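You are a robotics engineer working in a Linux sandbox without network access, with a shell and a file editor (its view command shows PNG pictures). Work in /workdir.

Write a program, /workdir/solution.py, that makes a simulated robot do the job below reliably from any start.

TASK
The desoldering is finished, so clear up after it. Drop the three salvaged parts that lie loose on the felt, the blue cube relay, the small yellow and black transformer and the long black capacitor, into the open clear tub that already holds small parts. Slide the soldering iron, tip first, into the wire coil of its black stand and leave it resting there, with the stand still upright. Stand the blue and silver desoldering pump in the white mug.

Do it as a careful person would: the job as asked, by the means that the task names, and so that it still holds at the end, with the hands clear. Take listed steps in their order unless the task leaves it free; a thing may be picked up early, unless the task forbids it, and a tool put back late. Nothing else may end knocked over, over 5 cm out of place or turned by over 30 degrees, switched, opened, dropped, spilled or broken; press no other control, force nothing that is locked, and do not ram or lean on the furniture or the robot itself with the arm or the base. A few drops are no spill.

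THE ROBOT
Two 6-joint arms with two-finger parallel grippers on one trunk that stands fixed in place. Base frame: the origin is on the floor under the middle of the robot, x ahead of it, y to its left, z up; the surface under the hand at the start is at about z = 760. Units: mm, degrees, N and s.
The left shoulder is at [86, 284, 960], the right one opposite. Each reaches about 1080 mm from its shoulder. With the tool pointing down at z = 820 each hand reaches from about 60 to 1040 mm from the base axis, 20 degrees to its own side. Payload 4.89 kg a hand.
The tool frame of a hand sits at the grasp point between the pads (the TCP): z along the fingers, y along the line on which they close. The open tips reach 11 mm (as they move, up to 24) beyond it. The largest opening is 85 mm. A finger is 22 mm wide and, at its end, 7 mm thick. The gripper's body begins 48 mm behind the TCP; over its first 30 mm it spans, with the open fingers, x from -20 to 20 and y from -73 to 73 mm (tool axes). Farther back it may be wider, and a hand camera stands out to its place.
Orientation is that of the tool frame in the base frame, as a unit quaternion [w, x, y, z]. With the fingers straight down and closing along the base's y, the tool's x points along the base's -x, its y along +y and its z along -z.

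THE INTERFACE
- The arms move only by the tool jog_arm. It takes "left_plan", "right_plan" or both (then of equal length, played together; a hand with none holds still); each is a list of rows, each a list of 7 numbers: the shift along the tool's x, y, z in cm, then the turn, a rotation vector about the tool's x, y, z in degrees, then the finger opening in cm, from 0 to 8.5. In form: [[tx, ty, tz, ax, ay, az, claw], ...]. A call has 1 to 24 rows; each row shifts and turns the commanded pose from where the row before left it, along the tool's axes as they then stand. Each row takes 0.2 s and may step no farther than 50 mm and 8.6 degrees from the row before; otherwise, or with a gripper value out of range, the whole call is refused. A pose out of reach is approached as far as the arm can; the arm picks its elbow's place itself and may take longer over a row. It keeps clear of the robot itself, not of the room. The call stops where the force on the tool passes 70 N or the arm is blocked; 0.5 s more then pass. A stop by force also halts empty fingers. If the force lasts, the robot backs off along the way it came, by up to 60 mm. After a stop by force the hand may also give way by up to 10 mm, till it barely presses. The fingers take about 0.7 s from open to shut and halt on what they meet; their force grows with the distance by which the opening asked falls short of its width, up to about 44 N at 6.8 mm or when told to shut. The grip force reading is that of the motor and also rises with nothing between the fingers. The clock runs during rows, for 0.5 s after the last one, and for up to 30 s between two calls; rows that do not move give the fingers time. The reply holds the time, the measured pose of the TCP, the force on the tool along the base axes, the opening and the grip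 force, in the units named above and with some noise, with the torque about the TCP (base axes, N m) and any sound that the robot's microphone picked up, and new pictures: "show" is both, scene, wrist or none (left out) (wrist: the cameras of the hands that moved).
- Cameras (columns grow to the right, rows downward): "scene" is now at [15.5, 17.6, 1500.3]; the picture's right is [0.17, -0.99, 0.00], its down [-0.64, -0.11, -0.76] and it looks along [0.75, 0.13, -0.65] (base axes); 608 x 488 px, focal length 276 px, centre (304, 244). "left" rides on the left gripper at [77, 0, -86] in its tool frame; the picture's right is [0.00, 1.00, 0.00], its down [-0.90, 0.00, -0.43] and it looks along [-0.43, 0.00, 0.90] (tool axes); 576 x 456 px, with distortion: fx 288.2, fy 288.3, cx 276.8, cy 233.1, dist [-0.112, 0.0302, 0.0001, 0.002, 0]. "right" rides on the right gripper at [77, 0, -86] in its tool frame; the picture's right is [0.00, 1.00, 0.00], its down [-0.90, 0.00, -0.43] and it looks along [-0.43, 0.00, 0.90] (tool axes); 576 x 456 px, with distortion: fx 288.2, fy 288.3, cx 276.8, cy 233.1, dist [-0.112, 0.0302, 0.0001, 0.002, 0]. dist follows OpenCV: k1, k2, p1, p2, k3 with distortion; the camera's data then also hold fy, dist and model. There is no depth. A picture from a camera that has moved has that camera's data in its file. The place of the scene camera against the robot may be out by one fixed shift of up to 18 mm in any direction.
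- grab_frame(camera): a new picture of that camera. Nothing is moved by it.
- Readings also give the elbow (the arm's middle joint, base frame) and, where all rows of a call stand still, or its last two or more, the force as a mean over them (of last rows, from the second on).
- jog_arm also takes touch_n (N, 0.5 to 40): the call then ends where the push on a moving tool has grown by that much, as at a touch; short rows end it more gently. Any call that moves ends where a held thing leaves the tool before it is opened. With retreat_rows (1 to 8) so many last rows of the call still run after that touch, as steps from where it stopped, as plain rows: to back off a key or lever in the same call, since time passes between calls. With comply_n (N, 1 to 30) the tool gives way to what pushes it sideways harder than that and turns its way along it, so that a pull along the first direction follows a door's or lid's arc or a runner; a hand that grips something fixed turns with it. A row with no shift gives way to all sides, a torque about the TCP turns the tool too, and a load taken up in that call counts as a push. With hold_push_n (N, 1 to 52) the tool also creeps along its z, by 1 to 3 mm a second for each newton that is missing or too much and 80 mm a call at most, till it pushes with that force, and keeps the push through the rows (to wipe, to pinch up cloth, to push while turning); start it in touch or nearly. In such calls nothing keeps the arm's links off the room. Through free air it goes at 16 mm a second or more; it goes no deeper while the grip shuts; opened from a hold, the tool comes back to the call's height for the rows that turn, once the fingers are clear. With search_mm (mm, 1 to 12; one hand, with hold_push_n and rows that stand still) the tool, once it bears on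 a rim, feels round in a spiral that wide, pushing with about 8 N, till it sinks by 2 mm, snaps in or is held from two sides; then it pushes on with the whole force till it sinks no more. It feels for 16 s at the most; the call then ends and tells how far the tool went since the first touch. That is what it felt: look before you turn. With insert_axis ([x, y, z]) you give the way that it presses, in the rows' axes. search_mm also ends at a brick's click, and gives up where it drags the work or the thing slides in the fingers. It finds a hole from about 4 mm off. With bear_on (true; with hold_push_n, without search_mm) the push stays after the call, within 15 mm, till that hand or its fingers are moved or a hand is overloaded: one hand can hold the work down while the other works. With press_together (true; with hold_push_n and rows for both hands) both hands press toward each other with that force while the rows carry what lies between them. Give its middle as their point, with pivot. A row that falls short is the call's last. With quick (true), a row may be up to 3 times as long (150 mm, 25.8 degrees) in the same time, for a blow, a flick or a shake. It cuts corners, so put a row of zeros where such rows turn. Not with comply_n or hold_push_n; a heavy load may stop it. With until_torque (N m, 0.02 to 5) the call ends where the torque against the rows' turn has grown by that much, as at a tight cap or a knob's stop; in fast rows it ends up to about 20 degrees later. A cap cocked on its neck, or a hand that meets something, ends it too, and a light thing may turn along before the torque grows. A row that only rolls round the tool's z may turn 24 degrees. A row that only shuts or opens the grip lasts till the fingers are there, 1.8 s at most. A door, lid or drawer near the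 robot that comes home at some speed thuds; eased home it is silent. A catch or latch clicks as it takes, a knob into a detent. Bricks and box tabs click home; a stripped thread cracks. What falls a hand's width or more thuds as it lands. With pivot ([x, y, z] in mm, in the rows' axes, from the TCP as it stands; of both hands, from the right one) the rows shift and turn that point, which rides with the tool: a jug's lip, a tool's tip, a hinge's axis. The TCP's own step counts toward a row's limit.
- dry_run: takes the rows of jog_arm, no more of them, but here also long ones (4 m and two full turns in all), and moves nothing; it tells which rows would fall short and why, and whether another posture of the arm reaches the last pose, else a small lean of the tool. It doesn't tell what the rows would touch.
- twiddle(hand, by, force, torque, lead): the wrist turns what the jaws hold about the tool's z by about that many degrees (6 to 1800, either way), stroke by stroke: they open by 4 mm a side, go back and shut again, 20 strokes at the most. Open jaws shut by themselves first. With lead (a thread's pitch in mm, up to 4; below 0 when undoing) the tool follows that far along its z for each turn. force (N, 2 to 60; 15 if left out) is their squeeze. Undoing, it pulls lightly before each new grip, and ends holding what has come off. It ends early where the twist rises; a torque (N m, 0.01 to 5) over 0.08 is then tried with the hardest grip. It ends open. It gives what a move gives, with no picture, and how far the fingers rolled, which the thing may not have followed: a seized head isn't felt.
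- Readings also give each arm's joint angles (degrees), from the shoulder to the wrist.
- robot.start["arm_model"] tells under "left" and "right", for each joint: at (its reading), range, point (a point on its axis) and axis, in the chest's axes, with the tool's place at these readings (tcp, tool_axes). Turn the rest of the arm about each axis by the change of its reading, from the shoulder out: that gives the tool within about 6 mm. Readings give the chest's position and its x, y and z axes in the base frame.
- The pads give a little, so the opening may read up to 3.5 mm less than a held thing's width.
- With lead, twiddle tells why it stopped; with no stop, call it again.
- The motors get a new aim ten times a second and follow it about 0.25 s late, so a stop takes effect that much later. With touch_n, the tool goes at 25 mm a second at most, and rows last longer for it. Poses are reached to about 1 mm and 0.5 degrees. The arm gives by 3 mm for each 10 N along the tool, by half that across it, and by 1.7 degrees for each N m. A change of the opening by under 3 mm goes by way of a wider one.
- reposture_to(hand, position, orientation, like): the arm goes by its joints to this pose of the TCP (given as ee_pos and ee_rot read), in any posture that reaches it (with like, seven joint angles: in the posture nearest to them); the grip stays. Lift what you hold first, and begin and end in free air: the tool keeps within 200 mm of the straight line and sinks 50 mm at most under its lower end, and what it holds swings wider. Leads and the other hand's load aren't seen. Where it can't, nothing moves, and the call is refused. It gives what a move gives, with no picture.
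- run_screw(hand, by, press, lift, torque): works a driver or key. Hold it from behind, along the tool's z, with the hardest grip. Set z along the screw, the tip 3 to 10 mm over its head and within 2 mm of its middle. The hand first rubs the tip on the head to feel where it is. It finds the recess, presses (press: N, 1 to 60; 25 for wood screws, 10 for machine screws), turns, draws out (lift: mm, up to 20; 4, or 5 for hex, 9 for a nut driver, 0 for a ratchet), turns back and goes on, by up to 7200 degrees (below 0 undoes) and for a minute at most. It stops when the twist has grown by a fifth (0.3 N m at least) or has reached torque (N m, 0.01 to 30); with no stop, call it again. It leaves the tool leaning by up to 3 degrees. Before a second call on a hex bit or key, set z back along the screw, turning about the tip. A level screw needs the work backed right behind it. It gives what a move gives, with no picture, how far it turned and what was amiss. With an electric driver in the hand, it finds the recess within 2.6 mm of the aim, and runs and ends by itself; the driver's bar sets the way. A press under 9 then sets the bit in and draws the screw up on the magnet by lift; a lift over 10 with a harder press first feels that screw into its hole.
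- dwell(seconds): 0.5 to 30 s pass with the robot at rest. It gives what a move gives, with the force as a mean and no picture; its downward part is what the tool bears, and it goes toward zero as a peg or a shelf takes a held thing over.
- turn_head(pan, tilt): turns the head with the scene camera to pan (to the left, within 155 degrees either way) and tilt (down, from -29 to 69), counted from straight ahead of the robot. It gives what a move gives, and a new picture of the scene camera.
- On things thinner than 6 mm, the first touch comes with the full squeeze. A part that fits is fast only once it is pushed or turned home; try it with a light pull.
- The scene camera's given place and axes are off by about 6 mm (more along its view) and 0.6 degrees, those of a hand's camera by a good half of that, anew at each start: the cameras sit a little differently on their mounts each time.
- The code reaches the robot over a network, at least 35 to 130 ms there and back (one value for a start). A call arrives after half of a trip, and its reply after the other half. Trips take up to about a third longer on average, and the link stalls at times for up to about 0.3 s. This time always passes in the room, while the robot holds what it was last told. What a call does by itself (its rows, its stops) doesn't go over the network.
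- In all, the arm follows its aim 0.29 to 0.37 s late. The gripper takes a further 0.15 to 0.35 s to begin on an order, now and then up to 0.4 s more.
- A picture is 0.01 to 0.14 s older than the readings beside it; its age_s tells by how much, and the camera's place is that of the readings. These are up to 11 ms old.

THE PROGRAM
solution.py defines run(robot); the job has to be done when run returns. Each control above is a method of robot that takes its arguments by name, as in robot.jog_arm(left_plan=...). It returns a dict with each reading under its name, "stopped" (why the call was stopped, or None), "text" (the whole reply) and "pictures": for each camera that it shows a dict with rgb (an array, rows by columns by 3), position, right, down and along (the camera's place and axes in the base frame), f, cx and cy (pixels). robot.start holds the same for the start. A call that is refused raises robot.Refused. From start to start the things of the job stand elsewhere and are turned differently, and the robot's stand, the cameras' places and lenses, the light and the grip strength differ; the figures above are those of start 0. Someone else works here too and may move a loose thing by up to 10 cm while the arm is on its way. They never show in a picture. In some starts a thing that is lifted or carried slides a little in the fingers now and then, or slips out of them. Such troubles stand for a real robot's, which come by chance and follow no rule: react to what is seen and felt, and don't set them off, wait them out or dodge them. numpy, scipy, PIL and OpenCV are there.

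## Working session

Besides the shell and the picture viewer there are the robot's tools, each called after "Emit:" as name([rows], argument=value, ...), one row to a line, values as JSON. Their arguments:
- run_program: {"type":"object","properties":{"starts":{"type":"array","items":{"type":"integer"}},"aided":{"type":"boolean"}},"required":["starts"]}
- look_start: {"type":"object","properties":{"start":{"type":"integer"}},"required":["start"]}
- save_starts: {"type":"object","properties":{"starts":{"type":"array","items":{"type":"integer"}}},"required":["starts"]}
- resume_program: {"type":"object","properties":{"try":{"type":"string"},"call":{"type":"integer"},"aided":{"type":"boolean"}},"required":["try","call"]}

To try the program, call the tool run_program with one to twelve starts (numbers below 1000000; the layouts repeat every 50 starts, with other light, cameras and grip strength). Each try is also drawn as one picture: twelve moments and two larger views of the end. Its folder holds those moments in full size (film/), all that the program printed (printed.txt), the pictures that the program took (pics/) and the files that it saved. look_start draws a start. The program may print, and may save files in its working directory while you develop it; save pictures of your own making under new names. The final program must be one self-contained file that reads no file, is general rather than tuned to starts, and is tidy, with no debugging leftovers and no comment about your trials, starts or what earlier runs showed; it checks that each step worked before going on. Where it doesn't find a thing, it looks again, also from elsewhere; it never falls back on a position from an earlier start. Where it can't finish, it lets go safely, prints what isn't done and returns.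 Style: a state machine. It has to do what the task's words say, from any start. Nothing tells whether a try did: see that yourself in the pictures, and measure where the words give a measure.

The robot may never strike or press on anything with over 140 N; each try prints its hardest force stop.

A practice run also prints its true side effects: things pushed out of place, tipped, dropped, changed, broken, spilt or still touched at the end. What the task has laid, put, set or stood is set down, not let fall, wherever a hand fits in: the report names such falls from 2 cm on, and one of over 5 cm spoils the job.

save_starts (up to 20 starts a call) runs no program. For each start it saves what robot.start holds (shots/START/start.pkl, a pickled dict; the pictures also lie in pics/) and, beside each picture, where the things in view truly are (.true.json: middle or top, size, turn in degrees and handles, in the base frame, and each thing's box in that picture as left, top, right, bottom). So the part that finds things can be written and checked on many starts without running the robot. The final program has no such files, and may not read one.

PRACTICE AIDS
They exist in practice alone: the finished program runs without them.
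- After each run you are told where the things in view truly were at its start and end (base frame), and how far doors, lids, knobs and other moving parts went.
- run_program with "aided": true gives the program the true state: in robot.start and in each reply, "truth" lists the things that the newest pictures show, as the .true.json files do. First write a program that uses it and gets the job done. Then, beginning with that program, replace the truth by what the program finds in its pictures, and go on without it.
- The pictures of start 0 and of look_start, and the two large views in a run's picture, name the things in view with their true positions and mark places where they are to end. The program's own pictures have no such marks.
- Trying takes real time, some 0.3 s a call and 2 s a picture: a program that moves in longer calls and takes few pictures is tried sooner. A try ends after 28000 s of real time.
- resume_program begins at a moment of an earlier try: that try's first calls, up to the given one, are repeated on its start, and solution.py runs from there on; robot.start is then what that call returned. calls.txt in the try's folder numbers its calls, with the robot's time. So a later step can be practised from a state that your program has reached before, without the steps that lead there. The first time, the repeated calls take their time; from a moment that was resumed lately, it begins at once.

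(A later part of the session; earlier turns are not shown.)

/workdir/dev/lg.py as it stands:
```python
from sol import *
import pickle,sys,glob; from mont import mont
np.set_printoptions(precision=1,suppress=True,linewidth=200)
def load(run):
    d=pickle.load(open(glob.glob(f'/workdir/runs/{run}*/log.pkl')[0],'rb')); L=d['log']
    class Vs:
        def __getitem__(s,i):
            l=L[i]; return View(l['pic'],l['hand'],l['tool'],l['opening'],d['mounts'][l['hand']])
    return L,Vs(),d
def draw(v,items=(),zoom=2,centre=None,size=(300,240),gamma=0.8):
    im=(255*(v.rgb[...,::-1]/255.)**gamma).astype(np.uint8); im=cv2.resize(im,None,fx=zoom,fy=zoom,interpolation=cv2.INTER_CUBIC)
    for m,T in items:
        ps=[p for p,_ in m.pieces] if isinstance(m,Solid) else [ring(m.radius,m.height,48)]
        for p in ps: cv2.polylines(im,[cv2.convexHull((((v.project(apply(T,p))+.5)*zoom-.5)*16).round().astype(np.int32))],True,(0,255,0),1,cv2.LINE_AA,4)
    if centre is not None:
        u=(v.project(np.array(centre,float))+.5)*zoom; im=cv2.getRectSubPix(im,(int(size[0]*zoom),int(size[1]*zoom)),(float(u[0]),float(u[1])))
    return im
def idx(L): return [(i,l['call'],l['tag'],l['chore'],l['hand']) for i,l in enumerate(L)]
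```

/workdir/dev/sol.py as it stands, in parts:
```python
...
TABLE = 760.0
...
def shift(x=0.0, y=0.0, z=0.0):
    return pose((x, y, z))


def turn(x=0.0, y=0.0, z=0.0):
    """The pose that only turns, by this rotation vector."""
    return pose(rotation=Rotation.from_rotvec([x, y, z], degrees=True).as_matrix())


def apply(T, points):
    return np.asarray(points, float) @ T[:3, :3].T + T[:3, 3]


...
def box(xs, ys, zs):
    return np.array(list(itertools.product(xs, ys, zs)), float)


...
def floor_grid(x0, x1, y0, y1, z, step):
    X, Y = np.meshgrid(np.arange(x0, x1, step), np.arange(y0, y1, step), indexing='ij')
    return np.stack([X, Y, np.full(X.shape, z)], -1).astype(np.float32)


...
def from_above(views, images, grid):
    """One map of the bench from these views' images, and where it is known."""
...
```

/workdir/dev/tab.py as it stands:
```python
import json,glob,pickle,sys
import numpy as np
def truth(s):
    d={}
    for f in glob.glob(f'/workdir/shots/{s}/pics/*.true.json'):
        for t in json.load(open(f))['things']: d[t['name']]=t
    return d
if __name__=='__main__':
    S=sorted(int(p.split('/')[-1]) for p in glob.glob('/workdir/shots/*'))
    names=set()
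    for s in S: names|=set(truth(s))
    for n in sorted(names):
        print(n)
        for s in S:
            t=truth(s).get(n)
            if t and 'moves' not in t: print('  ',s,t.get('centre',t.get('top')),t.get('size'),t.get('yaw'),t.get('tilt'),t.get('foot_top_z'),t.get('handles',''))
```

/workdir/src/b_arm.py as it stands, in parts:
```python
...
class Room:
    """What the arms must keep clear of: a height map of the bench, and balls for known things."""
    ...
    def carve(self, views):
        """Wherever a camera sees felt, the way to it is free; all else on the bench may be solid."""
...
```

View /workdir/view/a.png

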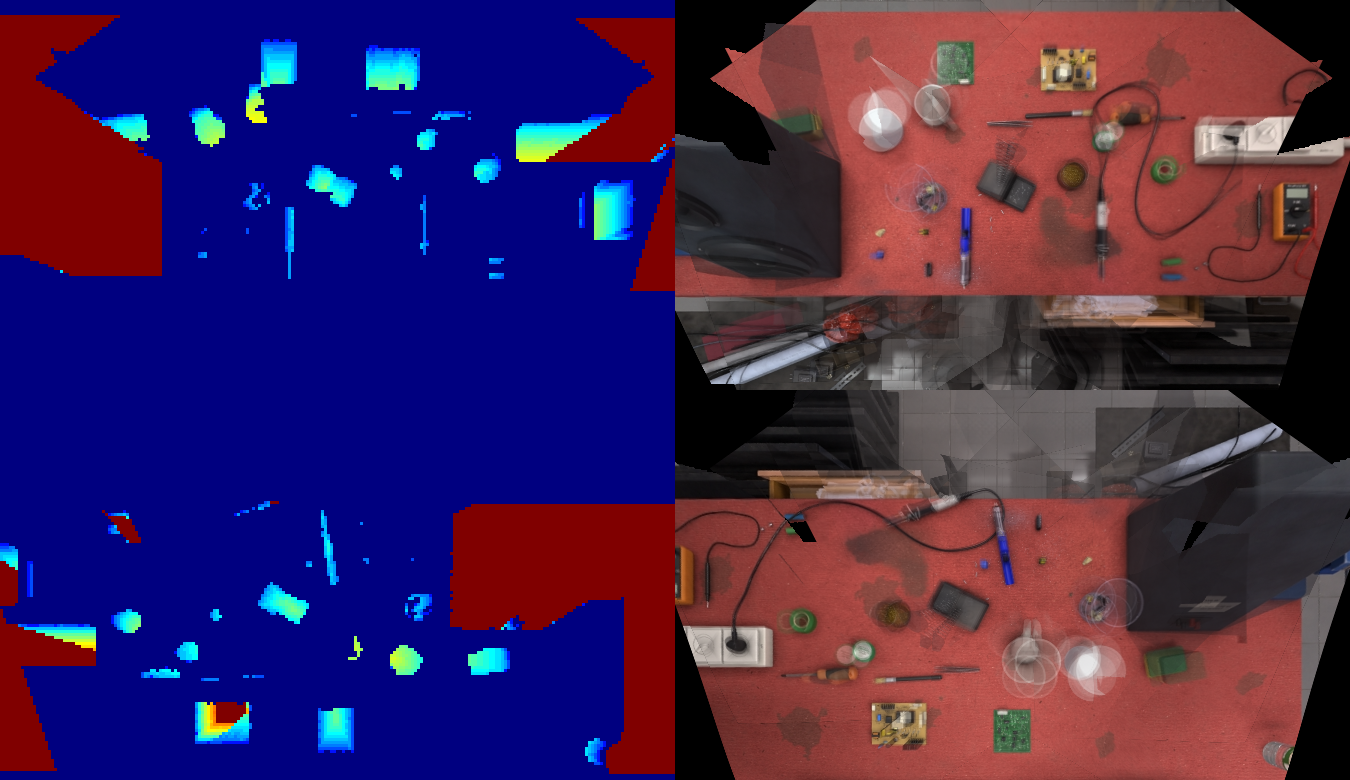

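Emit:
run_program(starts=[0,2], aided=true)

```text
start 0: the program ran to its end; ended at 389 s after 161 calls; force stops 1, the hardest at 98 N; side effects: none; picture: runs/015_start0/film.png
truly, at the start (base frame, mm): small yellow transformer middle [620.0, 230.0, 768.0], turned -90.0 degrees; clear parts tub middle [710.0, 212.0, 788.0], turned -28.0 degrees; blue relay middle [558.0, 350.0, 767.0], turned 83.0 degrees; long black capacitor middle [520.0, 220.0, 766.0], turned -90.0 degrees; soldering iron middle [612.0, -232.0, 771.0], turned 0.0 degrees; iron stand coil top [746.0, 23.0, 803.0], turned -117.0 degrees; blue desoldering pump middle [579.0, 121.0, 770.0], turned -1.0 degrees; mug middle [926.0, 190.0, 807.0], turned -136.0 degrees; soldering iron stand middle [749.0, 8.0, 818.0], turned -117.0 degrees; black speaker cabinet middle [661.0, 577.0, 945.0], turned -90.0 degrees; rosin lump middle [618.0, 350.0, 764.0], turned -90.0 degrees; desoldering pump release button middle [574.0, 121.0, 784.0], slid to -0.0 (shut 0.0, open 3.0); desoldering pump plunger middle [615.0, 120.0, 774.0], slid to 45.0 (shut 0.0, open 48.0); soldering iron heat dial middle [669.0, -232.0, 780.0], turned to 150.0 degrees (shut 0.0, open 250.0); brass wool middle [765.0, -150.0, 781.0], slid to -0.0 (shut 0.0, open 14.0); brass wool tip cleaner middle [765.0, -150.0, 775.0], turned -90.0 degrees
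truly, at the end (base frame, mm): small yellow transformer middle [710.0, 220.0, 781.0], turned -119.0 degrees; clear parts tub middle [710.0, 212.0, 788.0], turned -28.0 degrees; blue relay middle [694.0, 208.0, 772.0], turned 176.0 degrees; long black capacitor middle [695.0, 210.0, 786.0], turned -140.0 degrees; soldering iron middle [822.0, -17.0, 907.0], turned -28.0 degrees; iron stand coil top [746.0, 23.0, 803.0], turned -117.0 degrees; blue desoldering pump middle [959.0, 215.0, 856.0], turned 29.0 degrees; mug middle [926.0, 190.0, 807.0], turned -136.0 degrees; soldering iron stand middle [749.0, 8.0, 818.0], turned -117.0 degrees; black speaker cabinet middle [661.0, 577.0, 945.0], turned -90.0 degrees; penlight battery middle [500.0, -420.0, 767.0], turned -90.0 degrees; penlight battery middle [540.0, -420.0, 767.0], turned -82.0 degrees
truly, parts that move: desoldering pump release button slides from 0 (shut) to 3 (open) mm: -0 at the start, -0 to -0 on the way, -0 at the end; desoldering pump plunger slides from 0 (shut) to 48 (open) mm: 45 at the start, 45 to 45 on the way, 45 at the end; soldering iron heat dial turns from 0 (shut) to 250 (open) degrees: 150 at the start, 150 to 150 on the way, 150 at the end; brass wool slides from 0 (shut) to 14 (open) mm: -0 at the start, -0 to -0 on the way, -0 at the end; left bench drawer slides from 0 (shut) to 320 (open) mm: 92 at the start, 92 to 92 on the way, 92 at the end; tweezers leg turns from 0 (shut) to 5 (open) degrees: -0 at the start, -0 to -0 on the way, -0 at the end
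approach: stopped in row 13 (left hand): the force on the tool passed its limit at 98 N (the readings are from after the stop); the commanded pose is now the measured one

start 2: the program ran to its end; ended at 352 s after 142 calls; force stops 0; side effects: none; picture: runs/015_start2/film.png
truly, at the start (base frame, mm): small yellow transformer middle [570.0, 180.0, 768.0], turned -90.0 degrees; clear parts tub middle [675.0, 311.0, 788.0], turned -131.0 degrees; blue relay middle [702.0, 114.0, 767.0], turned -38.0 degrees; long black capacitor middle [470.0, 170.0, 766.0], turned -90.0 degrees; soldering iron middle [435.0, -155.0, 771.0], turned -91.0 degrees; iron stand coil top [696.0, -27.0, 803.0], turned -117.0 degrees; blue desoldering pump middle [529.0, 71.0, 770.0], turned -1.0 degrees; mug middle [819.0, 135.0, 807.0], turned -60.0 degrees; soldering iron stand middle [699.0, -42.0, 818.0], turned -117.0 degrees; black speaker cabinet middle [611.0, 527.0, 945.0], turned -90.0 degrees; soldering iron heat dial middle [434.0, -212.0, 780.0], turned to 150.0 degrees (shut 0.0, open 250.0); brass wool middle [715.0, -200.0, 781.0], slid to -0.0 (shut 0.0, open 14.0); rosin lump middle [568.0, 300.0, 764.0], turned -90.0 degrees; brass wool tip cleaner middle [715.0, -200.0, 775.0], turned -90.0 degrees; soldering iron cord middle [571.0, -338.0, 766.0]; desoldering pump release button middle [524.0, 71.0, 784.0], slid to -0.0 (shut 0.0, open 3.0)
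truly, at the end (base frame, mm): small yellow transformer middle [652.0, 311.0, 770.0], turned 134.0 degrees; clear parts tub middle [667.0, 307.0, 788.0], turned -132.0 degrees; blue relay middle [674.0, 333.0, 774.0], turned 19.0 degrees; long black capacitor middle [657.0, 327.0, 778.0], turned -154.0 degrees; soldering iron middle [435.0, -155.0, 771.0], turned -91.0 degrees; iron stand coil top [696.0, -27.0, 803.0], turned -117.0 degrees; blue desoldering pump middle [837.0, 144.0, 869.0], turned -17.0 degrees; mug middle [819.0, 135.0, 807.0], turned -60.0 degrees; soldering iron stand middle [699.0, -42.0, 818.0], turned -117.0 degrees; black speaker cabinet middle [600.0, 541.0, 945.0], turned -95.0 degrees; penlight battery middle [450.0, -470.0, 767.0], turned -90.0 degrees; penlight battery middle [490.0, -470.0, 767.0], turned -82.0 degrees; soldering iron heat dial middle [434.0, -212.0, 780.0], turned to 150.0 degrees (shut 0.0, open 250.0)
truly, parts that move: soldering iron heat dial turns from 0 (shut) to 250 (open) degrees: 150 at the start, 150 to 150 on the way, 150 at the end; brass wool slides from 0 (shut) to 14 (open) mm: -0 at the start, -0 to -0 on the way, -0 at the end; desoldering pump release button slides from 0 (shut) to 3 (open) mm: -0 at the start, -0 to -0 on the way, -0 at the end; desoldering pump plunger slides from 0 (shut) to 48 (open) mm: 45 at the start, 45 to 45 on the way, 45 at the end; tweezers leg turns from 0 (shut) to 5 (open) degrees: -0 at the start, -0 to -0 on the way, -0 at the end
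approach: no room to take the iron
approach: no room to take the iron
approach: no room to take the iron
approach: no room to take the iron
approach: no room to take the iron
approach: no room to take the iron
approach: no room to take the iron
align: the pump is not in line with the mug
align: the pump is not in line with the mug
carry: stopped in row 23 (left hand): the arm was blocked (forearm on something outside); the commanded pose is now the measured one
Not done: the soldering iron into its stand
```

```bash
cd /workdir && cut -c1-190 runs/015_start0/trace.txt
```

```text
[   0|  0.0|c0] BEGIN relay
[  94| 74.6|c28]   find stand 0.90 [ 737.6   14.  -116.7] err [ 0.6 -0.1  0.3] tilt 0
[  97| 74.6|c28]   find tub 0.43 [710. 212.   0.] err [0. 0. 0.] tilt 0
[  99| 74.6|c28]   find mug 0.47 [938. 204.   0.] err [-1.7  0.8  0. ] tilt 0
[ 102| 74.6|c28]   find iron 0.74 [ 491.  -233.5    0.5] err [-0.5 -0.5  0.3  0.5] tilt 1
[ 104| 74.6|c28]   find pump 0.84 [475.4 123.   -1.4] err [ 0.4 -0.5  0.5 -0.4] tilt 1
[ 106| 74.6|c28]   find relay 0.70 [557.7 350.3   5.4] err [-0.3  0.3 12.4] tilt 0
[ 108| 74.6|c28]   find transformer 0.55 [619.8 230.8  90.2] err [-0.2  0.8  0.2] tilt 4
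[ 110| 74.6|c28]   find capacitor 0.77 [519.8 219.6   1.1] err [-0.2 -0.4  1.1] tilt 90
[ 110| 74.6|c28] APPROACH relay
[ 111| 74.6|c28]   best_grip left [557.4 353.1 787.7] yaw -85 pitch 8
[ 133|106.6|c30]   jog left [ 522.6  396.2 1045.5] F [-0.7 -0.4  1.2] w 32.0 stopped in row 13 (left hand): the force on the tool passed its limit at 98 N (the readings are from after the
[ 133|109.9|c30] !! Trouble('stopped in row 13 (left hand): the force on the tool passed its limit at 98 N (the readings are from after the stop); the commanded pose is now the measured one'
[ 133|109.9|c30] RECOVER relay
[ 136|113.0|c32] RELOCATE relay
[ 141|118.7|c35]   gaze left 1 [ 29.4 -16.4 329.8]
[ 141|118.7|c35]   find relay 0.88 [557.9 350.5  83.4] err [-0.1  0.5  0.4] tilt 0
[ 141|118.7|c35] APPROACH relay
[ 142|118.7|c35]   best_grip left [555.1 350.9 787.7] yaw 173 pitch -8
[ 147|124.6|c38]   track relay 0.88 err [ 0.9 -0.1  0.4] tilt 0
[ 149|124.6|c38]   best_grip left [556.1 350.3 787.7] yaw 173 pitch -8
[ 151|127.8|c39] GRASP relay
[ 153|129.4|c41]   track relay 0.86 err [1.3 0.2 0.4] tilt 0
[ 155|129.4|c42]   jog left [556.5 349.8 788.7] F [0.5 0.  0. ] w 31.6 
[ 156|131.9|c43]   track relay 0.88 err [1.9 0.2 0.4] tilt 0
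[ 158|134.8|c45]   set_claw left 0 -> 16.6
[ 160|136.4|c46] CARRY relay
[ 167|142.2|c47] ALIGN relay
[ 168|142.2|c48]   find tub 0.55 [711. 212.   0.] err [1. 0. 0.] tilt 0
[ 172|144.9|c49] LOWER relay
[ 175|144.9|c50]   jog left [712.7 214.4 821.7] F [-0.2 -0.2 -0.2] w 16.5 
[ 178|148.1|c51]   jog left [712.  213.4 807.1] F [-0.8 -0.5  0.2] w 16.5 
[ 178|150.9|c51] RELEASE relay
[ 183|154.7|c53] VERIFY relay
[ 184|154.7|c54]   find tub 0.59 [711. 211.   0.] err [ 1. -1.  0.] tilt 0
[ 194|154.7|c54]   find relay 0.00 None
[ 194|154.7|c54]   resting True
[ 194|154.7|c54] APPROACH transformer
[ 195|154.7|c54]   best_grip left [619.8 230.8 786.5] yaw -180 pitch 0
[ 205|169.7|c57]   track transformer 0.78 err [ 0.5 -0.1  0.2] tilt 4
[ 210|169.7|c57]   best_grip left [620.5 229.9 786.5] yaw -180 pitch 0
[ 214|176.2|c58] GRASP transformer
[ 216|177.8|c60]   track transformer 0.79 err [ 0.6 -0.4  0.2] tilt 4
[ 218|177.8|c61]   jog left [619.8 230.  788.5] F [ 0.8 -0.2 -0.1] w 30.9 
[ 219|180.5|c62]   track transformer 0.78 err [ 1.1 -0.1 -3.3] tilt 4
[ 221|183.5|c64]   set_claw left 0 -> 15.8
[ 223|185.1|c65] CARRY transformer
[ 226|187.6|c66] ALIGN transformer
[ 227|187.6|c67]   find tub 0.56 [711. 212.   0.] err [1. 0. 0.] tilt 0
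[ 228|187.6|c67] LOWER transformer
[ 233|187.6|c68]   jog left [713.2 212.9 818.8] F [ 0.3  0.6 -0.3] w 15.8 
[ 236|192.0|c69]   jog left [713.1 216.2 806.7] F [-0.7  0.1  0.8] w 15.8 stopped in row 10 (left hand): the force on the tool changed by as much as was asked; the commanded pose now l
[ 236|194.8|c69] RELEASE transformer
[ 241|198.0|c71] VERIFY transformer
[ 242|198.0|c72]   find tub 0.60 [711. 212.   0.] err [1. 0. 0.] tilt 0
[ 244|198.0|c72]   find transformer 0.00 None
[ 244|198.0|c72]   resting True
[ 244|198.0|c72] APPROACH capacitor
[ 245|198.0|c72]   best_grip left [519.8 219.6 786.5] yaw -179 pitch 0
[ 251|204.9|c75]   track capacitor 0.82 err [0.5 0.  0.6] tilt 90
[ 254|204.9|c75]   best_grip left [520.5 220.  786.5] yaw -179 pitch 0
[ 257|209.9|c76] GRASP capacitor
[ 260|211.6|c78]   track capacitor 0.85 err [0.4 0.5 1.7] tilt 90
[ 262|211.6|c79]   jog left [520.5 220.2 786.5] F [ 0.4  0.  -0.6] w 28.7 
[ 263|214.3|c80]   track capacitor 0.91 err [1.  0.2 0.6] tilt 90
[ 265|217.3|c82]   set_claw left 0 -> 12.0
[ 267|218.9|c83] CARRY capacitor
[ 271|222.1|c84] ALIGN capacitor
[ 272|222.1|c85]   find tub 0.55 [711. 212.   0.] err [1. 0. 0.] tilt 0
[ 277|225.4|c86] LOWER capacitor
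[ 280|225.4|c87]   jog left [711.  211.9 821.9] F [ 0.2  0.3 -0.8] w 12.0 
[ 282|228.7|c88]   jog left [711.8 212.9 815.7] F [-0.6 -0.2  1.7] w 12.0 stopped in row 7 (left hand): the force on the tool changed by as much as was asked; the commanded pose now li
[ 282|230.8|c88] RELEASE capacitor
[ 286|234.1|c90] VERIFY capacitor
[ 287|234.1|c91]   find tub 0.60 [711. 212.   0.] err [1. 0. 0.] tilt 0
[ 289|234.1|c91]   find capacitor 0.34 [688.5 160.  132.7] err [ -6.5 -50.    2.7] tilt 90
[ 289|234.1|c91]   resting True
[ 289|234.1|c91] APPROACH iron
[ 289|234.1|c91]   best_grip right [ 633.  -232.3  788.6] yaw -180 pitch 30
[ 299|246.4|c95]   track iron 0.84 err [-1.1  0.7  0.3  0.2] tilt 1
[ 300|246.4|c95]   best_grip right [ 632.4 -231.2  788.6] yaw -180 pitch 30
[ 302|249.5|c96] GRASP iron
[ 304|251.1|c98]   track iron 0.79 err [-1.   0.2  0.3  0.2] tilt 1
[ 306|251.1|c99]   jog right [ 632.4 -232.   787.5] F [ 0.1  0.1 -0.9] w 39.7 
[ 307|253.6|c100]   track iron 0.68 err [-0.6  0.4  0.3  0.2] tilt 1
[ 309|256.5|c102]   set_claw right 0 -> 18.7
[ 313|258.9|c103] CARRY iron
[ 322|263.6|c104] ALIGN iron
[ 334|270.4|c107]   gaze left 1 [ 75.9 117.3 221.7]
[ 337|270.4|c109]   fit_free iron 0.73 moved [1.7 1.1] elev 51 err [-0.6  0.1 -0.1  0.4] tilt 51
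[ 337|270.4|c109]   measure_hold 0.73 tip [116.1  -1.   83.8] axis [  0.6 -28.5]
[ 337|270.4|c109]   track stand 0.94 err [-1.5 -2.4  1.7] tilt 0
[ 341|273.8|c110] LOWER iron
[ 348|273.8|c111]   jog right [831.1 -21.  956.2] F [-0.1  0.4 -1.3] w 18.7 
[ 351|277.4|c113]   fit_free iron 0.80 moved [1.6 0.6] elev 51 err [-0.9  0.2  0.3  0.2] tilt 52
[ 351|277.4|c113]   measure_hold 0.80 tip [116.7  -0.9  82.4] axis [  0.6 -27.9]
[ 351|277.4|c113]   track stand 0.84 err [-0.6 -0.2 -0.1] tilt 0
[ 357|280.6|c115]   jog right [826.  -19.  947.6] F [ 0.4 -0.3 -0.9] w 18.7 
[ 363|282.0|c116]   jog right [817.3 -14.7 938.3] F [ 0.8 -0.2  0.5] w 18.7 stopped in row 12 (right hand): the force on the tool changed by as much as was asked; the commanded pose now 
[ 363|285.0|c116] RELEASE iron
[ 368|289.5|c118] VERIFY iron
[ 370|289.5|c120]   track stand 0.79 err [-1.1 -0.7 -0.1] tilt 0
[ 373|289.5|c120]   fit_free iron 0.90 moved [1.4 0.1] elev 48 err [-1.2  1.3 -1.6  0.7] tilt 48
[ 373|289.5|c120]   resting True
[ 373|289.5|c120] APPROACH pump
[ 373|289.5|c120]   best_grip left [651.4 118.8 786.3] yaw 179 pitch 0
[ 385|304.8|c124]   track pump 0.82 err [ 0.2 -0.3  0.5 -0.1] tilt 1
[ 386|304.8|c124]   best_grip left [651.2 119.4 786.3] yaw 179 pitch 0
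[ 388|307.4|c125] GRASP pump
[ 390|309.0|c127]   track pump 0.77 err [ 0.7 -0.1  0.5 -0.1] tilt 1
[ 392|309.0|c128]   jog left [651.3 119.4 785.1] F [ 0.6 -0.5 -0.1] w 40.5 
[ 394|311.5|c129]   track pump 0.72 err [ 0.9 -0.1  0.5  0.1] tilt 1
[ 396|314.7|c131]   set_claw left 0 -> 21.7
[ 399|317.1|c132] CARRY pump
[ 406|324.2|c134] ALIGN pump
[ 416|333.3|c138]   gaze right 1 [ -12.3 -146.6  209.3]
[ 419|333.3|c140]   fit_free pump 0.70 moved [1.  0.4] elev 78 err [ 0.1  0.1  1.2 -0.6] tilt 79
[ 419|333.3|c140]   measure_hold 0.70 tip [176.4   0.1  15.5] axis [0.  0.3]
[ 419|333.3|c140]   find mug 0.65 [939. 202.   0.] err [-0.7 -1.2  0. ] tilt 0
[ 425|337.0|c143]   fit_free pump 0.70 moved [1.5 0.8] elev 77 err [-0.3 -0.1  1.2 -0.6] tilt 79
[ 425|337.0|c143]   measure_hold 0.70 tip [176.4  -0.1  14. ] axis [0.1 1. ]
[ 425|337.0|c143]   find mug 0.63 [939. 203.   0.] err [-0.7 -0.2  0. ] tilt 0
[ 429|340.4|c144] LOWER pump
[ 434|340.4|c145]   jog left [955.8 211.4 958. ] F [-0.2  0.8 -0.3] w 21.4 
[ 437|345.2|c146]   jog left [955.9 212.3 944.7] F [-0.5  0.2  1. ] w 21.4 stopped in row 12 (left hand): the force on the tool changed by as much as was asked; the commanded pose now l
[ 437|348.2|c146] RELEASE pump
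[ 441|349.8|c148]   jog left [892.9 179.9 957.1] F [16.5 10.7 -4.3] w 40.3 
[ 441|352.5|c148] VERIFY pump
[ 443|352.5|c150]   find mug 0.53 [939. 202.   0.] err [-0.7 -1.2  0. ] tilt 0
[ 446|352.5|c150]   fit_free pump 0.91 moved [6.5 4. ] elev 56 err [0.4 0.4 0.1 0.8] tilt 58
[ 447|352.5|c150]   resting True
[ 447|352.5|c150] INSPECT pump
[ 459|369.8|c155]   gaze left 1 [-53.7   0.6 326. ]
[ 459|369.8|c155]   track stand 0.87 err [-0.1 -0.5 -0.1] tilt 0
[ 460|369.8|c155]   fit_free iron 0.88 moved [1.8 0.7] elev 47 err [-0.2  1.4 -1.2  0.9] tilt 48
[ 461|369.8|c155]   resting True
[ 469|379.5|c159]   gaze left 1 [-26.8 -18.2 329.6]
[ 469|379.5|c159]   find mug 0.62 [939. 202.   0.] err [-0.7 -1.2  0. ] tilt 0
[ 471|379.5|c159]   fit_free pump 0.97 moved [14.3  5.9] elev 59 err [ 0.5 -0.2  9.9  0.2] tilt 58
[ 471|379.5|c159]   resting True
[ 471|379.5|c159] FINISH pump
[ 476|388.7|c161] END
```

View /workdir/runs/015_start0/film.png

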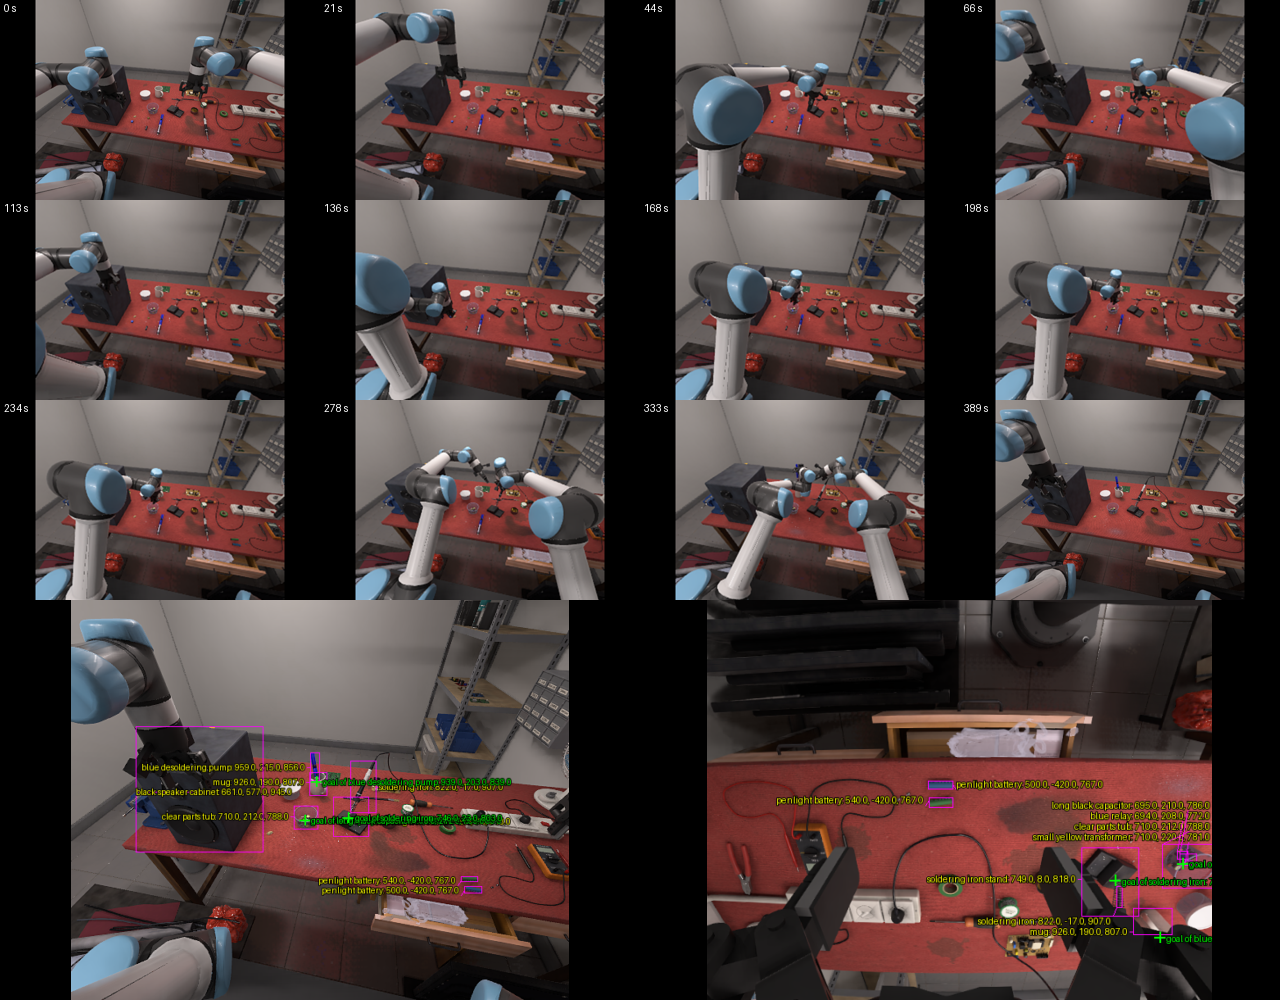

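```bash
cd /workdir && ls runs/015_start0 runs/015_start0/film; sed -n '28,34p;145,150p' runs/015_start0/calls.txt | cut -c1-400; grep -v "track\|  jog" runs/015_start2/trace.txt | cut -c1-150 | sed -n '1,10p;36,200p' | grep -v "RECOVER\|RELOCATE\|APPROACH iron"
```

```text
runs/015_start0:
calls.txt
film
film.png
log.pkl
pics
printed.txt
solution.py
trace.txt

runs/015_start0/film:
00_0s.png
01_21s.png
02_44s.png
03_66s.png
04_113s.png
05_136s.png
06_168s.png
07_198s.png
08_234s.png
09_278s.png
10_333s.png
11_389s.png
28 74.6 s jog_arm
29 106.6 s jog_arm
30 109.9 s jog_arm
31 111.4 s jog_arm
32 113.0 s jog_arm
33 114.8 s jog_arm
34 118.7 s jog_arm
145 345.2 s jog_arm
146 348.2 s jog_arm
147 349.8 s jog_arm
148 352.5 s jog_arm
149 352.8 s grab_frame
150 353.0 s grab_frame
[   0|  0.0|c0] BEGIN relay
[  96| 75.4|c28]   find stand 0.86 [ 687.5  -36.5 -117.2] err [ 0.6 -0.6 -0.2] tilt 0
[  99| 75.4|c28]   find tub 0.30 [674. 310.   0.] err [-1. -1.  0.] tilt 0
[ 100| 75.4|c28]   find mug 0.52 [810. 150.   0.] err [ 0.5 -1.5  0. ] tilt 0
[ 104| 75.4|c28]   find iron 0.78 [436.3 -33.6 -90.8] err [-0.5  0.9  0.3  0.2] tilt 1
[ 107| 75.4|c28]   find pump 0.87 [425.5  73.   -1.4] err [ 0.5 -0.5  0.5 -0.4] tilt 1
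[ 109| 75.4|c28]   find relay 0.78 [702.4 114.9  45.6] err [ 0.4  0.9 -6.4] tilt 0
[ 111| 75.4|c28]   find transformer 0.63 [570. 180.  90.] err [0. 0. 0.] tilt 4
[ 113| 75.4|c28]   find capacitor 0.87 [469.9 169.2  -2.3] err [-0.1 -0.8 -2.3] tilt 90
[ 115| 75.4|c28] APPROACH relay
[ 255|196.6|c67]   find transformer 0.12 [570.2 300.5 160.3] err [-83.8 -11.5  28.3] tilt 90
[ 255|196.6|c67]   resting True
[ 255|196.6|c67] APPROACH capacitor
[ 256|196.6|c67]   best_grip left [487.9 168.5 787.8] yaw 178 pitch 40
[ 267|205.6|c70]   best_grip left [487.9 170.9 787.8] yaw -179 pitch 40
[ 270|210.0|c71] GRASP capacitor
[ 277|217.1|c77]   set_claw left 0 -> 11.9
[ 279|218.6|c78] CARRY capacitor
[ 285|223.2|c79] ALIGN capacitor
[ 286|223.2|c80]   find tub 0.56 [668. 307.   0.] err [1. 0. 0.] tilt 0
[ 289|225.8|c81] LOWER capacitor
[ 296|232.0|c83] RELEASE capacitor
[ 299|235.3|c85] VERIFY capacitor
[ 299|235.3|c86]   find tub 0.58 [668. 307.   0.] err [1. 0. 0.] tilt 0
[ 301|235.3|c86]   find capacitor 0.36 [682.2 366.2 163.9] err [25.2 39.2 47.9] tilt 103
[ 301|235.3|c86]   resting True
[ 301|235.3|c86] !! Trouble('no room to take the iron')
[ 309|246.2|c91]   gaze left 1 [ 26.4   0.7 334.7]
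[ 310|246.2|c91]   find iron 0.84 [436.1 -34.  -90.8] err [-0.6  0.5  0.3  0.2] tilt 1
[ 311|246.2|c91] !! Trouble('no room to take the iron')
[ 314|250.3|c94]   gaze left 1 [ 27.9  -2.2 335. ]
[ 315|250.3|c94]   find iron 0.83 [435.7 -33.9 -90.7] err [-0.7  0.6  0.3  0.3] tilt 1
[ 316|250.3|c94] !! Trouble('no room to take the iron')
[ 319|254.3|c97]   gaze left 1 [ 28.6  -0.3 334.9]
[ 320|254.3|c97]   find iron 0.84 [436.3 -33.9 -90.7] err [-0.3  0.6  0.3  0.3] tilt 1
[ 320|254.3|c97] !! Trouble('no room to take the iron')
[ 324|257.9|c100]   gaze left 1 [ 27.5  -2.3 335. ]
[ 324|257.9|c100]   find iron 0.84 [436.4 -33.2 -90.7] err [-0.   1.4  0.3  0.3] tilt 1
[ 325|257.9|c100] !! Trouble('no room to take the iron')
[ 328|261.9|c103]   gaze left 1 [ 28.3  -1.9 335.8]
[ 329|261.9|c103]   find iron 0.84 [435.8 -33.7 -90.7] err [-0.7  0.8  0.3  0.3] tilt 1
[ 330|261.9|c103] !! Trouble('no room to take the iron')
[ 333|265.9|c106]   gaze left 1 [ 27.3  -0.9 335.1]
[ 334|265.9|c106]   find iron 0.84 [436.  -33.4 -90.7] err [-0.6  1.1  0.3  0.3] tilt 1
[ 334|265.9|c106] !! Trouble('no room to take the iron')
[ 336|268.5|c107] APPROACH pump
[ 336|268.5|c107]   best_grip left [608.1  68.6 788.6] yaw 179 pitch 20
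[ 340|273.5|c110]   best_grip left [608.2  69.4 788.6] yaw 179 pitch 20
[ 341|275.3|c111] GRASP pump
[ 348|282.4|c117]   set_claw left 0 -> 21.7
[ 351|284.8|c118] CARRY pump
[ 359|292.0|c120] ALIGN pump
[ 359|292.0|c120]   gaze right 0 []
[ 360|292.0|c121]   fit_free pump 0.50 moved [1.8 0. ] elev 78 err [ 0.   1.5  0.9 -2. ] tilt 79
[ 360|292.0|c121]   measure_hold 0.50 tip [165.3   0.8  81.2] axis [ -0.2 -19.9]
[ 360|292.0|c121]   find mug 0.35 [686. 270.   0.] err [-123.5  118.5    0. ] tilt 0
[ 361|292.0|c121] !! Trouble('the pump is not in line with the mug')
[ 361|292.0|c121] CARRY pump
[ 365|296.2|c122] ALIGN pump
[ 365|296.2|c122]   gaze right 0 []
[ 366|296.2|c123]   fit_free pump 0.70 moved [12.4  4.9] elev 73 err [ 0.4 -1.   2.2  4.3] tilt 78
[ 366|296.2|c123]   measure_hold 0.70 tip [167.9  -3.9  70.1] axis [  1.7 -15.4]
[ 366|296.2|c123]   find mug 0.05 [662. 353.   0.] err [-147.5  201.5    0. ] tilt 0
[ 366|296.2|c123]   find mug 0.05 [662. 353.   0.] err [-147.5  201.5    0. ] tilt 0
[ 366|296.2|c123] !! Trouble('the pump is not in line with the mug')
[ 366|296.2|c123]   gaze right 0 []
[ 367|296.2|c123]   gaze right 0 []
[ 367|296.2|c123]   gaze right 0 []
[ 373|301.1|c125]   gaze left 1 [ 23.3  10.2 336. ]
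[ 373|301.1|c125]   find mug 0.54 [810. 152.   0.] err [0.5 0.5 0. ] tilt 0
[ 373|301.1|c125] CARRY pump
[ 380|307.5|c126] !! Trouble('stopped in row 23 (left hand): the arm was blocked (forearm on something outside); the commanded pose is now the measure
[ 380|307.5|c126] CARRY pump
[ 381|308.8|c127] ALIGN pump
[ 389|314.1|c129]   gaze right 1 [ -64.3 -219.8  136.1]
[ 391|314.1|c131]   fit_free pump 0.48 moved [9.3 2.1] elev 80 err [ 1.5  0.3  0.7 11.5] tilt 85
[ 391|314.1|c131]   measure_hold 0.48 tip [166.5  -0.9  78.8] axis [  0.7 -17.3]
[ 391|314.1|c131]   find mug 0.56 [810. 150.   0.] err [ 0.5 -1.5  0. ] tilt 0
[ 395|317.5|c132] LOWER pump
[ 405|325.5|c134] RELEASE pump
[ 410|330.8|c136] VERIFY pump
[ 412|330.8|c138]   find mug 0.54 [810. 151.   0.] err [ 0.5 -0.5  0. ] tilt 0
[ 414|330.8|c138]   fit_free pump 0.81 moved [4.8 3.1] elev 74 err [-0.8  0.2  1.   2.3] tilt 77
[ 415|330.8|c138]   resting True
[ 415|330.8|c138] INSPECT pump
[ 427|344.4|c141]   gaze left 1 [-26.3 -12.4 335.8]
[ 427|344.4|c141]   find mug 0.61 [811. 151.   0.] err [ 1.5 -0.5  0. ] tilt 0
[ 428|344.4|c141]   fit_free pump 0.89 moved [2.  1.4] elev 72 err [-1.2  0.4 -4.   1.8] tilt 77
[ 429|344.4|c141]   resting True
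[ 429|344.4|c141] FINISH pump
[ 434|351.8|c142] END
```

View /workdir/runs/015_start2/film.png

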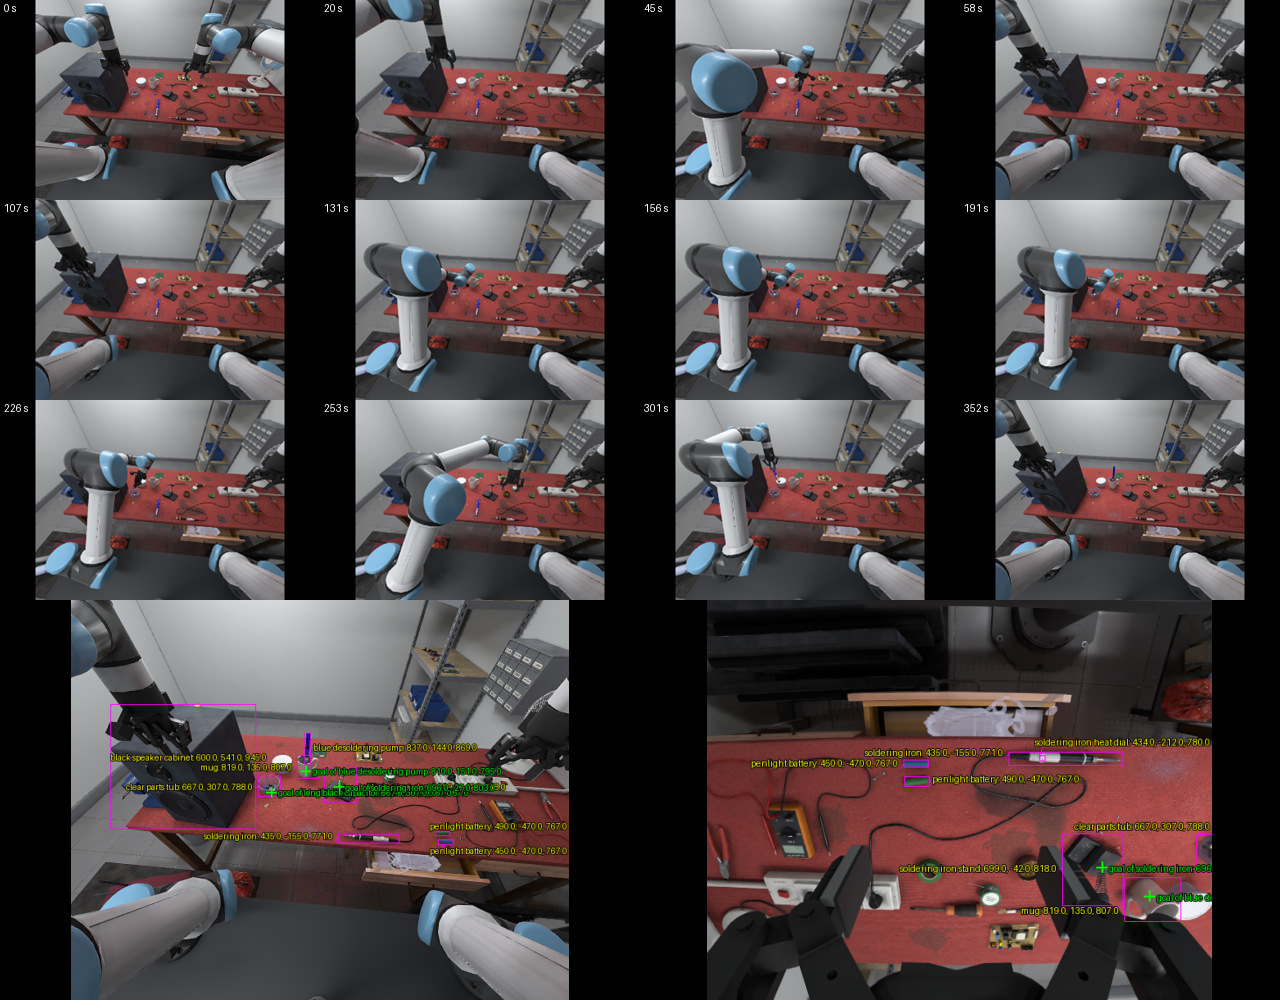

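```bash
cd /workdir/dev && cat > hm.py <<'EOF'
from lg import *
from tab import truth
def cab(t):
    c=t['black speaker cabinet']; return apply(shift(*c['centre'][:2],TABLE)@turn(z=c['yaw']),box((-125,125),(-163.5,163.5),[0]))[[0,1,3,2]]
if __name__=='__main__':
  ims=[]
  for r in sys.argv[1:]:
    L,V,d=load(r); vs=[V[i] for i,l in enumerate(L) if l['tag']=='begin']
    R=Room(); R.carve(vs); Z=4
    h=R.height[::-1,::-1]; im=cv2.applyColorMap((np.sqrt(h/392)*255).astype(np.uint8),cv2.COLORMAP_JET)
    g=floor_grid(R.X0-4,R.X1-4,R.Y0-4,R.Y1-4,TABLE,8/Z)
    rgb,_=from_above(vs,[v.rgb[...,::-1].copy() for v in vs],g)
    a=cv2.resize(im,None,fx=Z,fy=Z,interpolation=0); b=cv2.resize(rgb[::-1,::-1].astype(np.uint8),a.shape[1::-1]).copy()
    P=cab(truth(int(r.split('start')[1])%50)); px=np.c_[(g[0,-1,1]-P[:,1])*Z/8,(g[-1,0,0]-P[:,0])*Z/8].round().astype(np.int32)
    for i in (a,b): cv2.polylines(i,[px],True,(255,255,255),1)
    ims.append(np.hstack([a[:,:700],b[:,:700]]))
  cv2.imwrite('/workdir/view/a.png',np.vstack(ims))
EOF
python hm.py 015_start0 015_start2; python -c "
from tab import truth
print(truth(0)['black speaker cabinet'])"; sed -n '10,50p' ../runs/015_start2/trace.txt | cut -c1-150
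```

```text
{'name': 'black speaker cabinet', 'centre': [661.0, 577.0, 945.0], 'size': [250.0, 327.0, 370.0], 'yaw': -90.0, 'tilt': 0, 'foot_top_z': [760.0, 1130.0], 'box': [326, 201, 579, 476]}
[ 115| 75.4|c28] APPROACH relay
[ 117| 75.4|c28]   best_grip left [702.4 114.9 786.5] yaw -134 pitch 0
[ 140|112.4|c31]   track relay 0.72 err [0.5 1.  4.4] tilt 0
[ 143|112.4|c31]   best_grip left [702.5 115.  786.5] yaw -136 pitch 0
[ 145|116.6|c32] GRASP relay
[ 148|118.2|c34]   track relay 0.73 err [0.5 1.  3.2] tilt 0
[ 150|118.2|c35]   jog left [703.1 115.  787.6] F [-0.2 -1.1 -0.5] w 31.7 
[ 151|120.6|c36]   track relay 0.65 err [0.7 1.  2. ] tilt 0
[ 153|123.4|c38]   set_claw left 0 -> 16.8
[ 155|125.0|c39] CARRY relay
[ 162|130.6|c40] ALIGN relay
[ 163|130.6|c41]   find tub 0.34 [675. 311.   0.] err [0. 0. 0.] tilt 0
[ 176|138.1|c42] LOWER relay
[ 180|138.1|c43]   jog left [675.6 317.  814.9] F [ 0.  -0.9  0. ] w 16.8 
[ 184|141.3|c44]   jog left [677.6 320.8 803.1] F [1.  0.2 0. ] w 16.2 stopped in row 10 (left hand): the force on the tool changed by as much as was 
[ 184|144.2|c44] RELEASE relay
[ 189|147.5|c46] VERIFY relay
[ 190|147.5|c47]   find tub 0.31 [670. 310.   0.] err [-1.  0.  0.] tilt 0
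[ 195|147.5|c47]   find relay 0.00 None
[ 195|147.5|c47]   resting True
[ 195|147.5|c47] APPROACH transformer
[ 196|147.5|c47]   best_grip left [576.  180.  788.6] yaw 180 pitch 16
[ 205|159.9|c50]   track transformer 0.86 err [ 0.  -0.1  0. ] tilt 4
[ 212|159.9|c50]   best_grip left [576.  179.9 788.6] yaw 180 pitch 16
[ 216|167.8|c51] GRASP transformer
[ 219|169.4|c53]   track transformer 0.84 err [ 0.2 -0.2  0. ] tilt 4
[ 220|169.4|c54]   jog left [575.6 180.5 788.5] F [-0.2  0.3  0.6] w 31.7 
[ 221|171.9|c55]   track transformer 0.81 err [ 0.2 -0.4 -1.2] tilt 4
[ 224|174.9|c57]   set_claw left 0 -> 16.1
[ 225|176.5|c58] CARRY transformer
[ 235|184.4|c60] ALIGN transformer
[ 236|184.4|c61]   find tub 0.57 [671. 310.   0.] err [0. 0. 0.] tilt 0
[ 240|187.3|c62] LOWER transformer
[ 244|187.3|c63]   jog left [674.8 316.  817.3] F [-0.6  0.4 -0.3] w 16.1 
[ 247|190.5|c64]   jog left [671.6 317.6 807.8] F [ 0.6 -0.1  0.3] w 16.1 stopped in row 10 (left hand): the force on the tool changed by as much as w
[ 247|193.1|c64] RELEASE transformer
[ 252|196.6|c66] VERIFY transformer
[ 253|196.6|c67]   find tub 0.54 [668. 307.   0.] err [1. 0. 0.] tilt 0
[ 255|196.6|c67]   find transformer 0.12 [570.2 300.5 160.3] err [-83.8 -11.5  28.3] tilt 90
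[ 255|196.6|c67]   resting True
[ 255|196.6|c67] APPROACH capacitor
```

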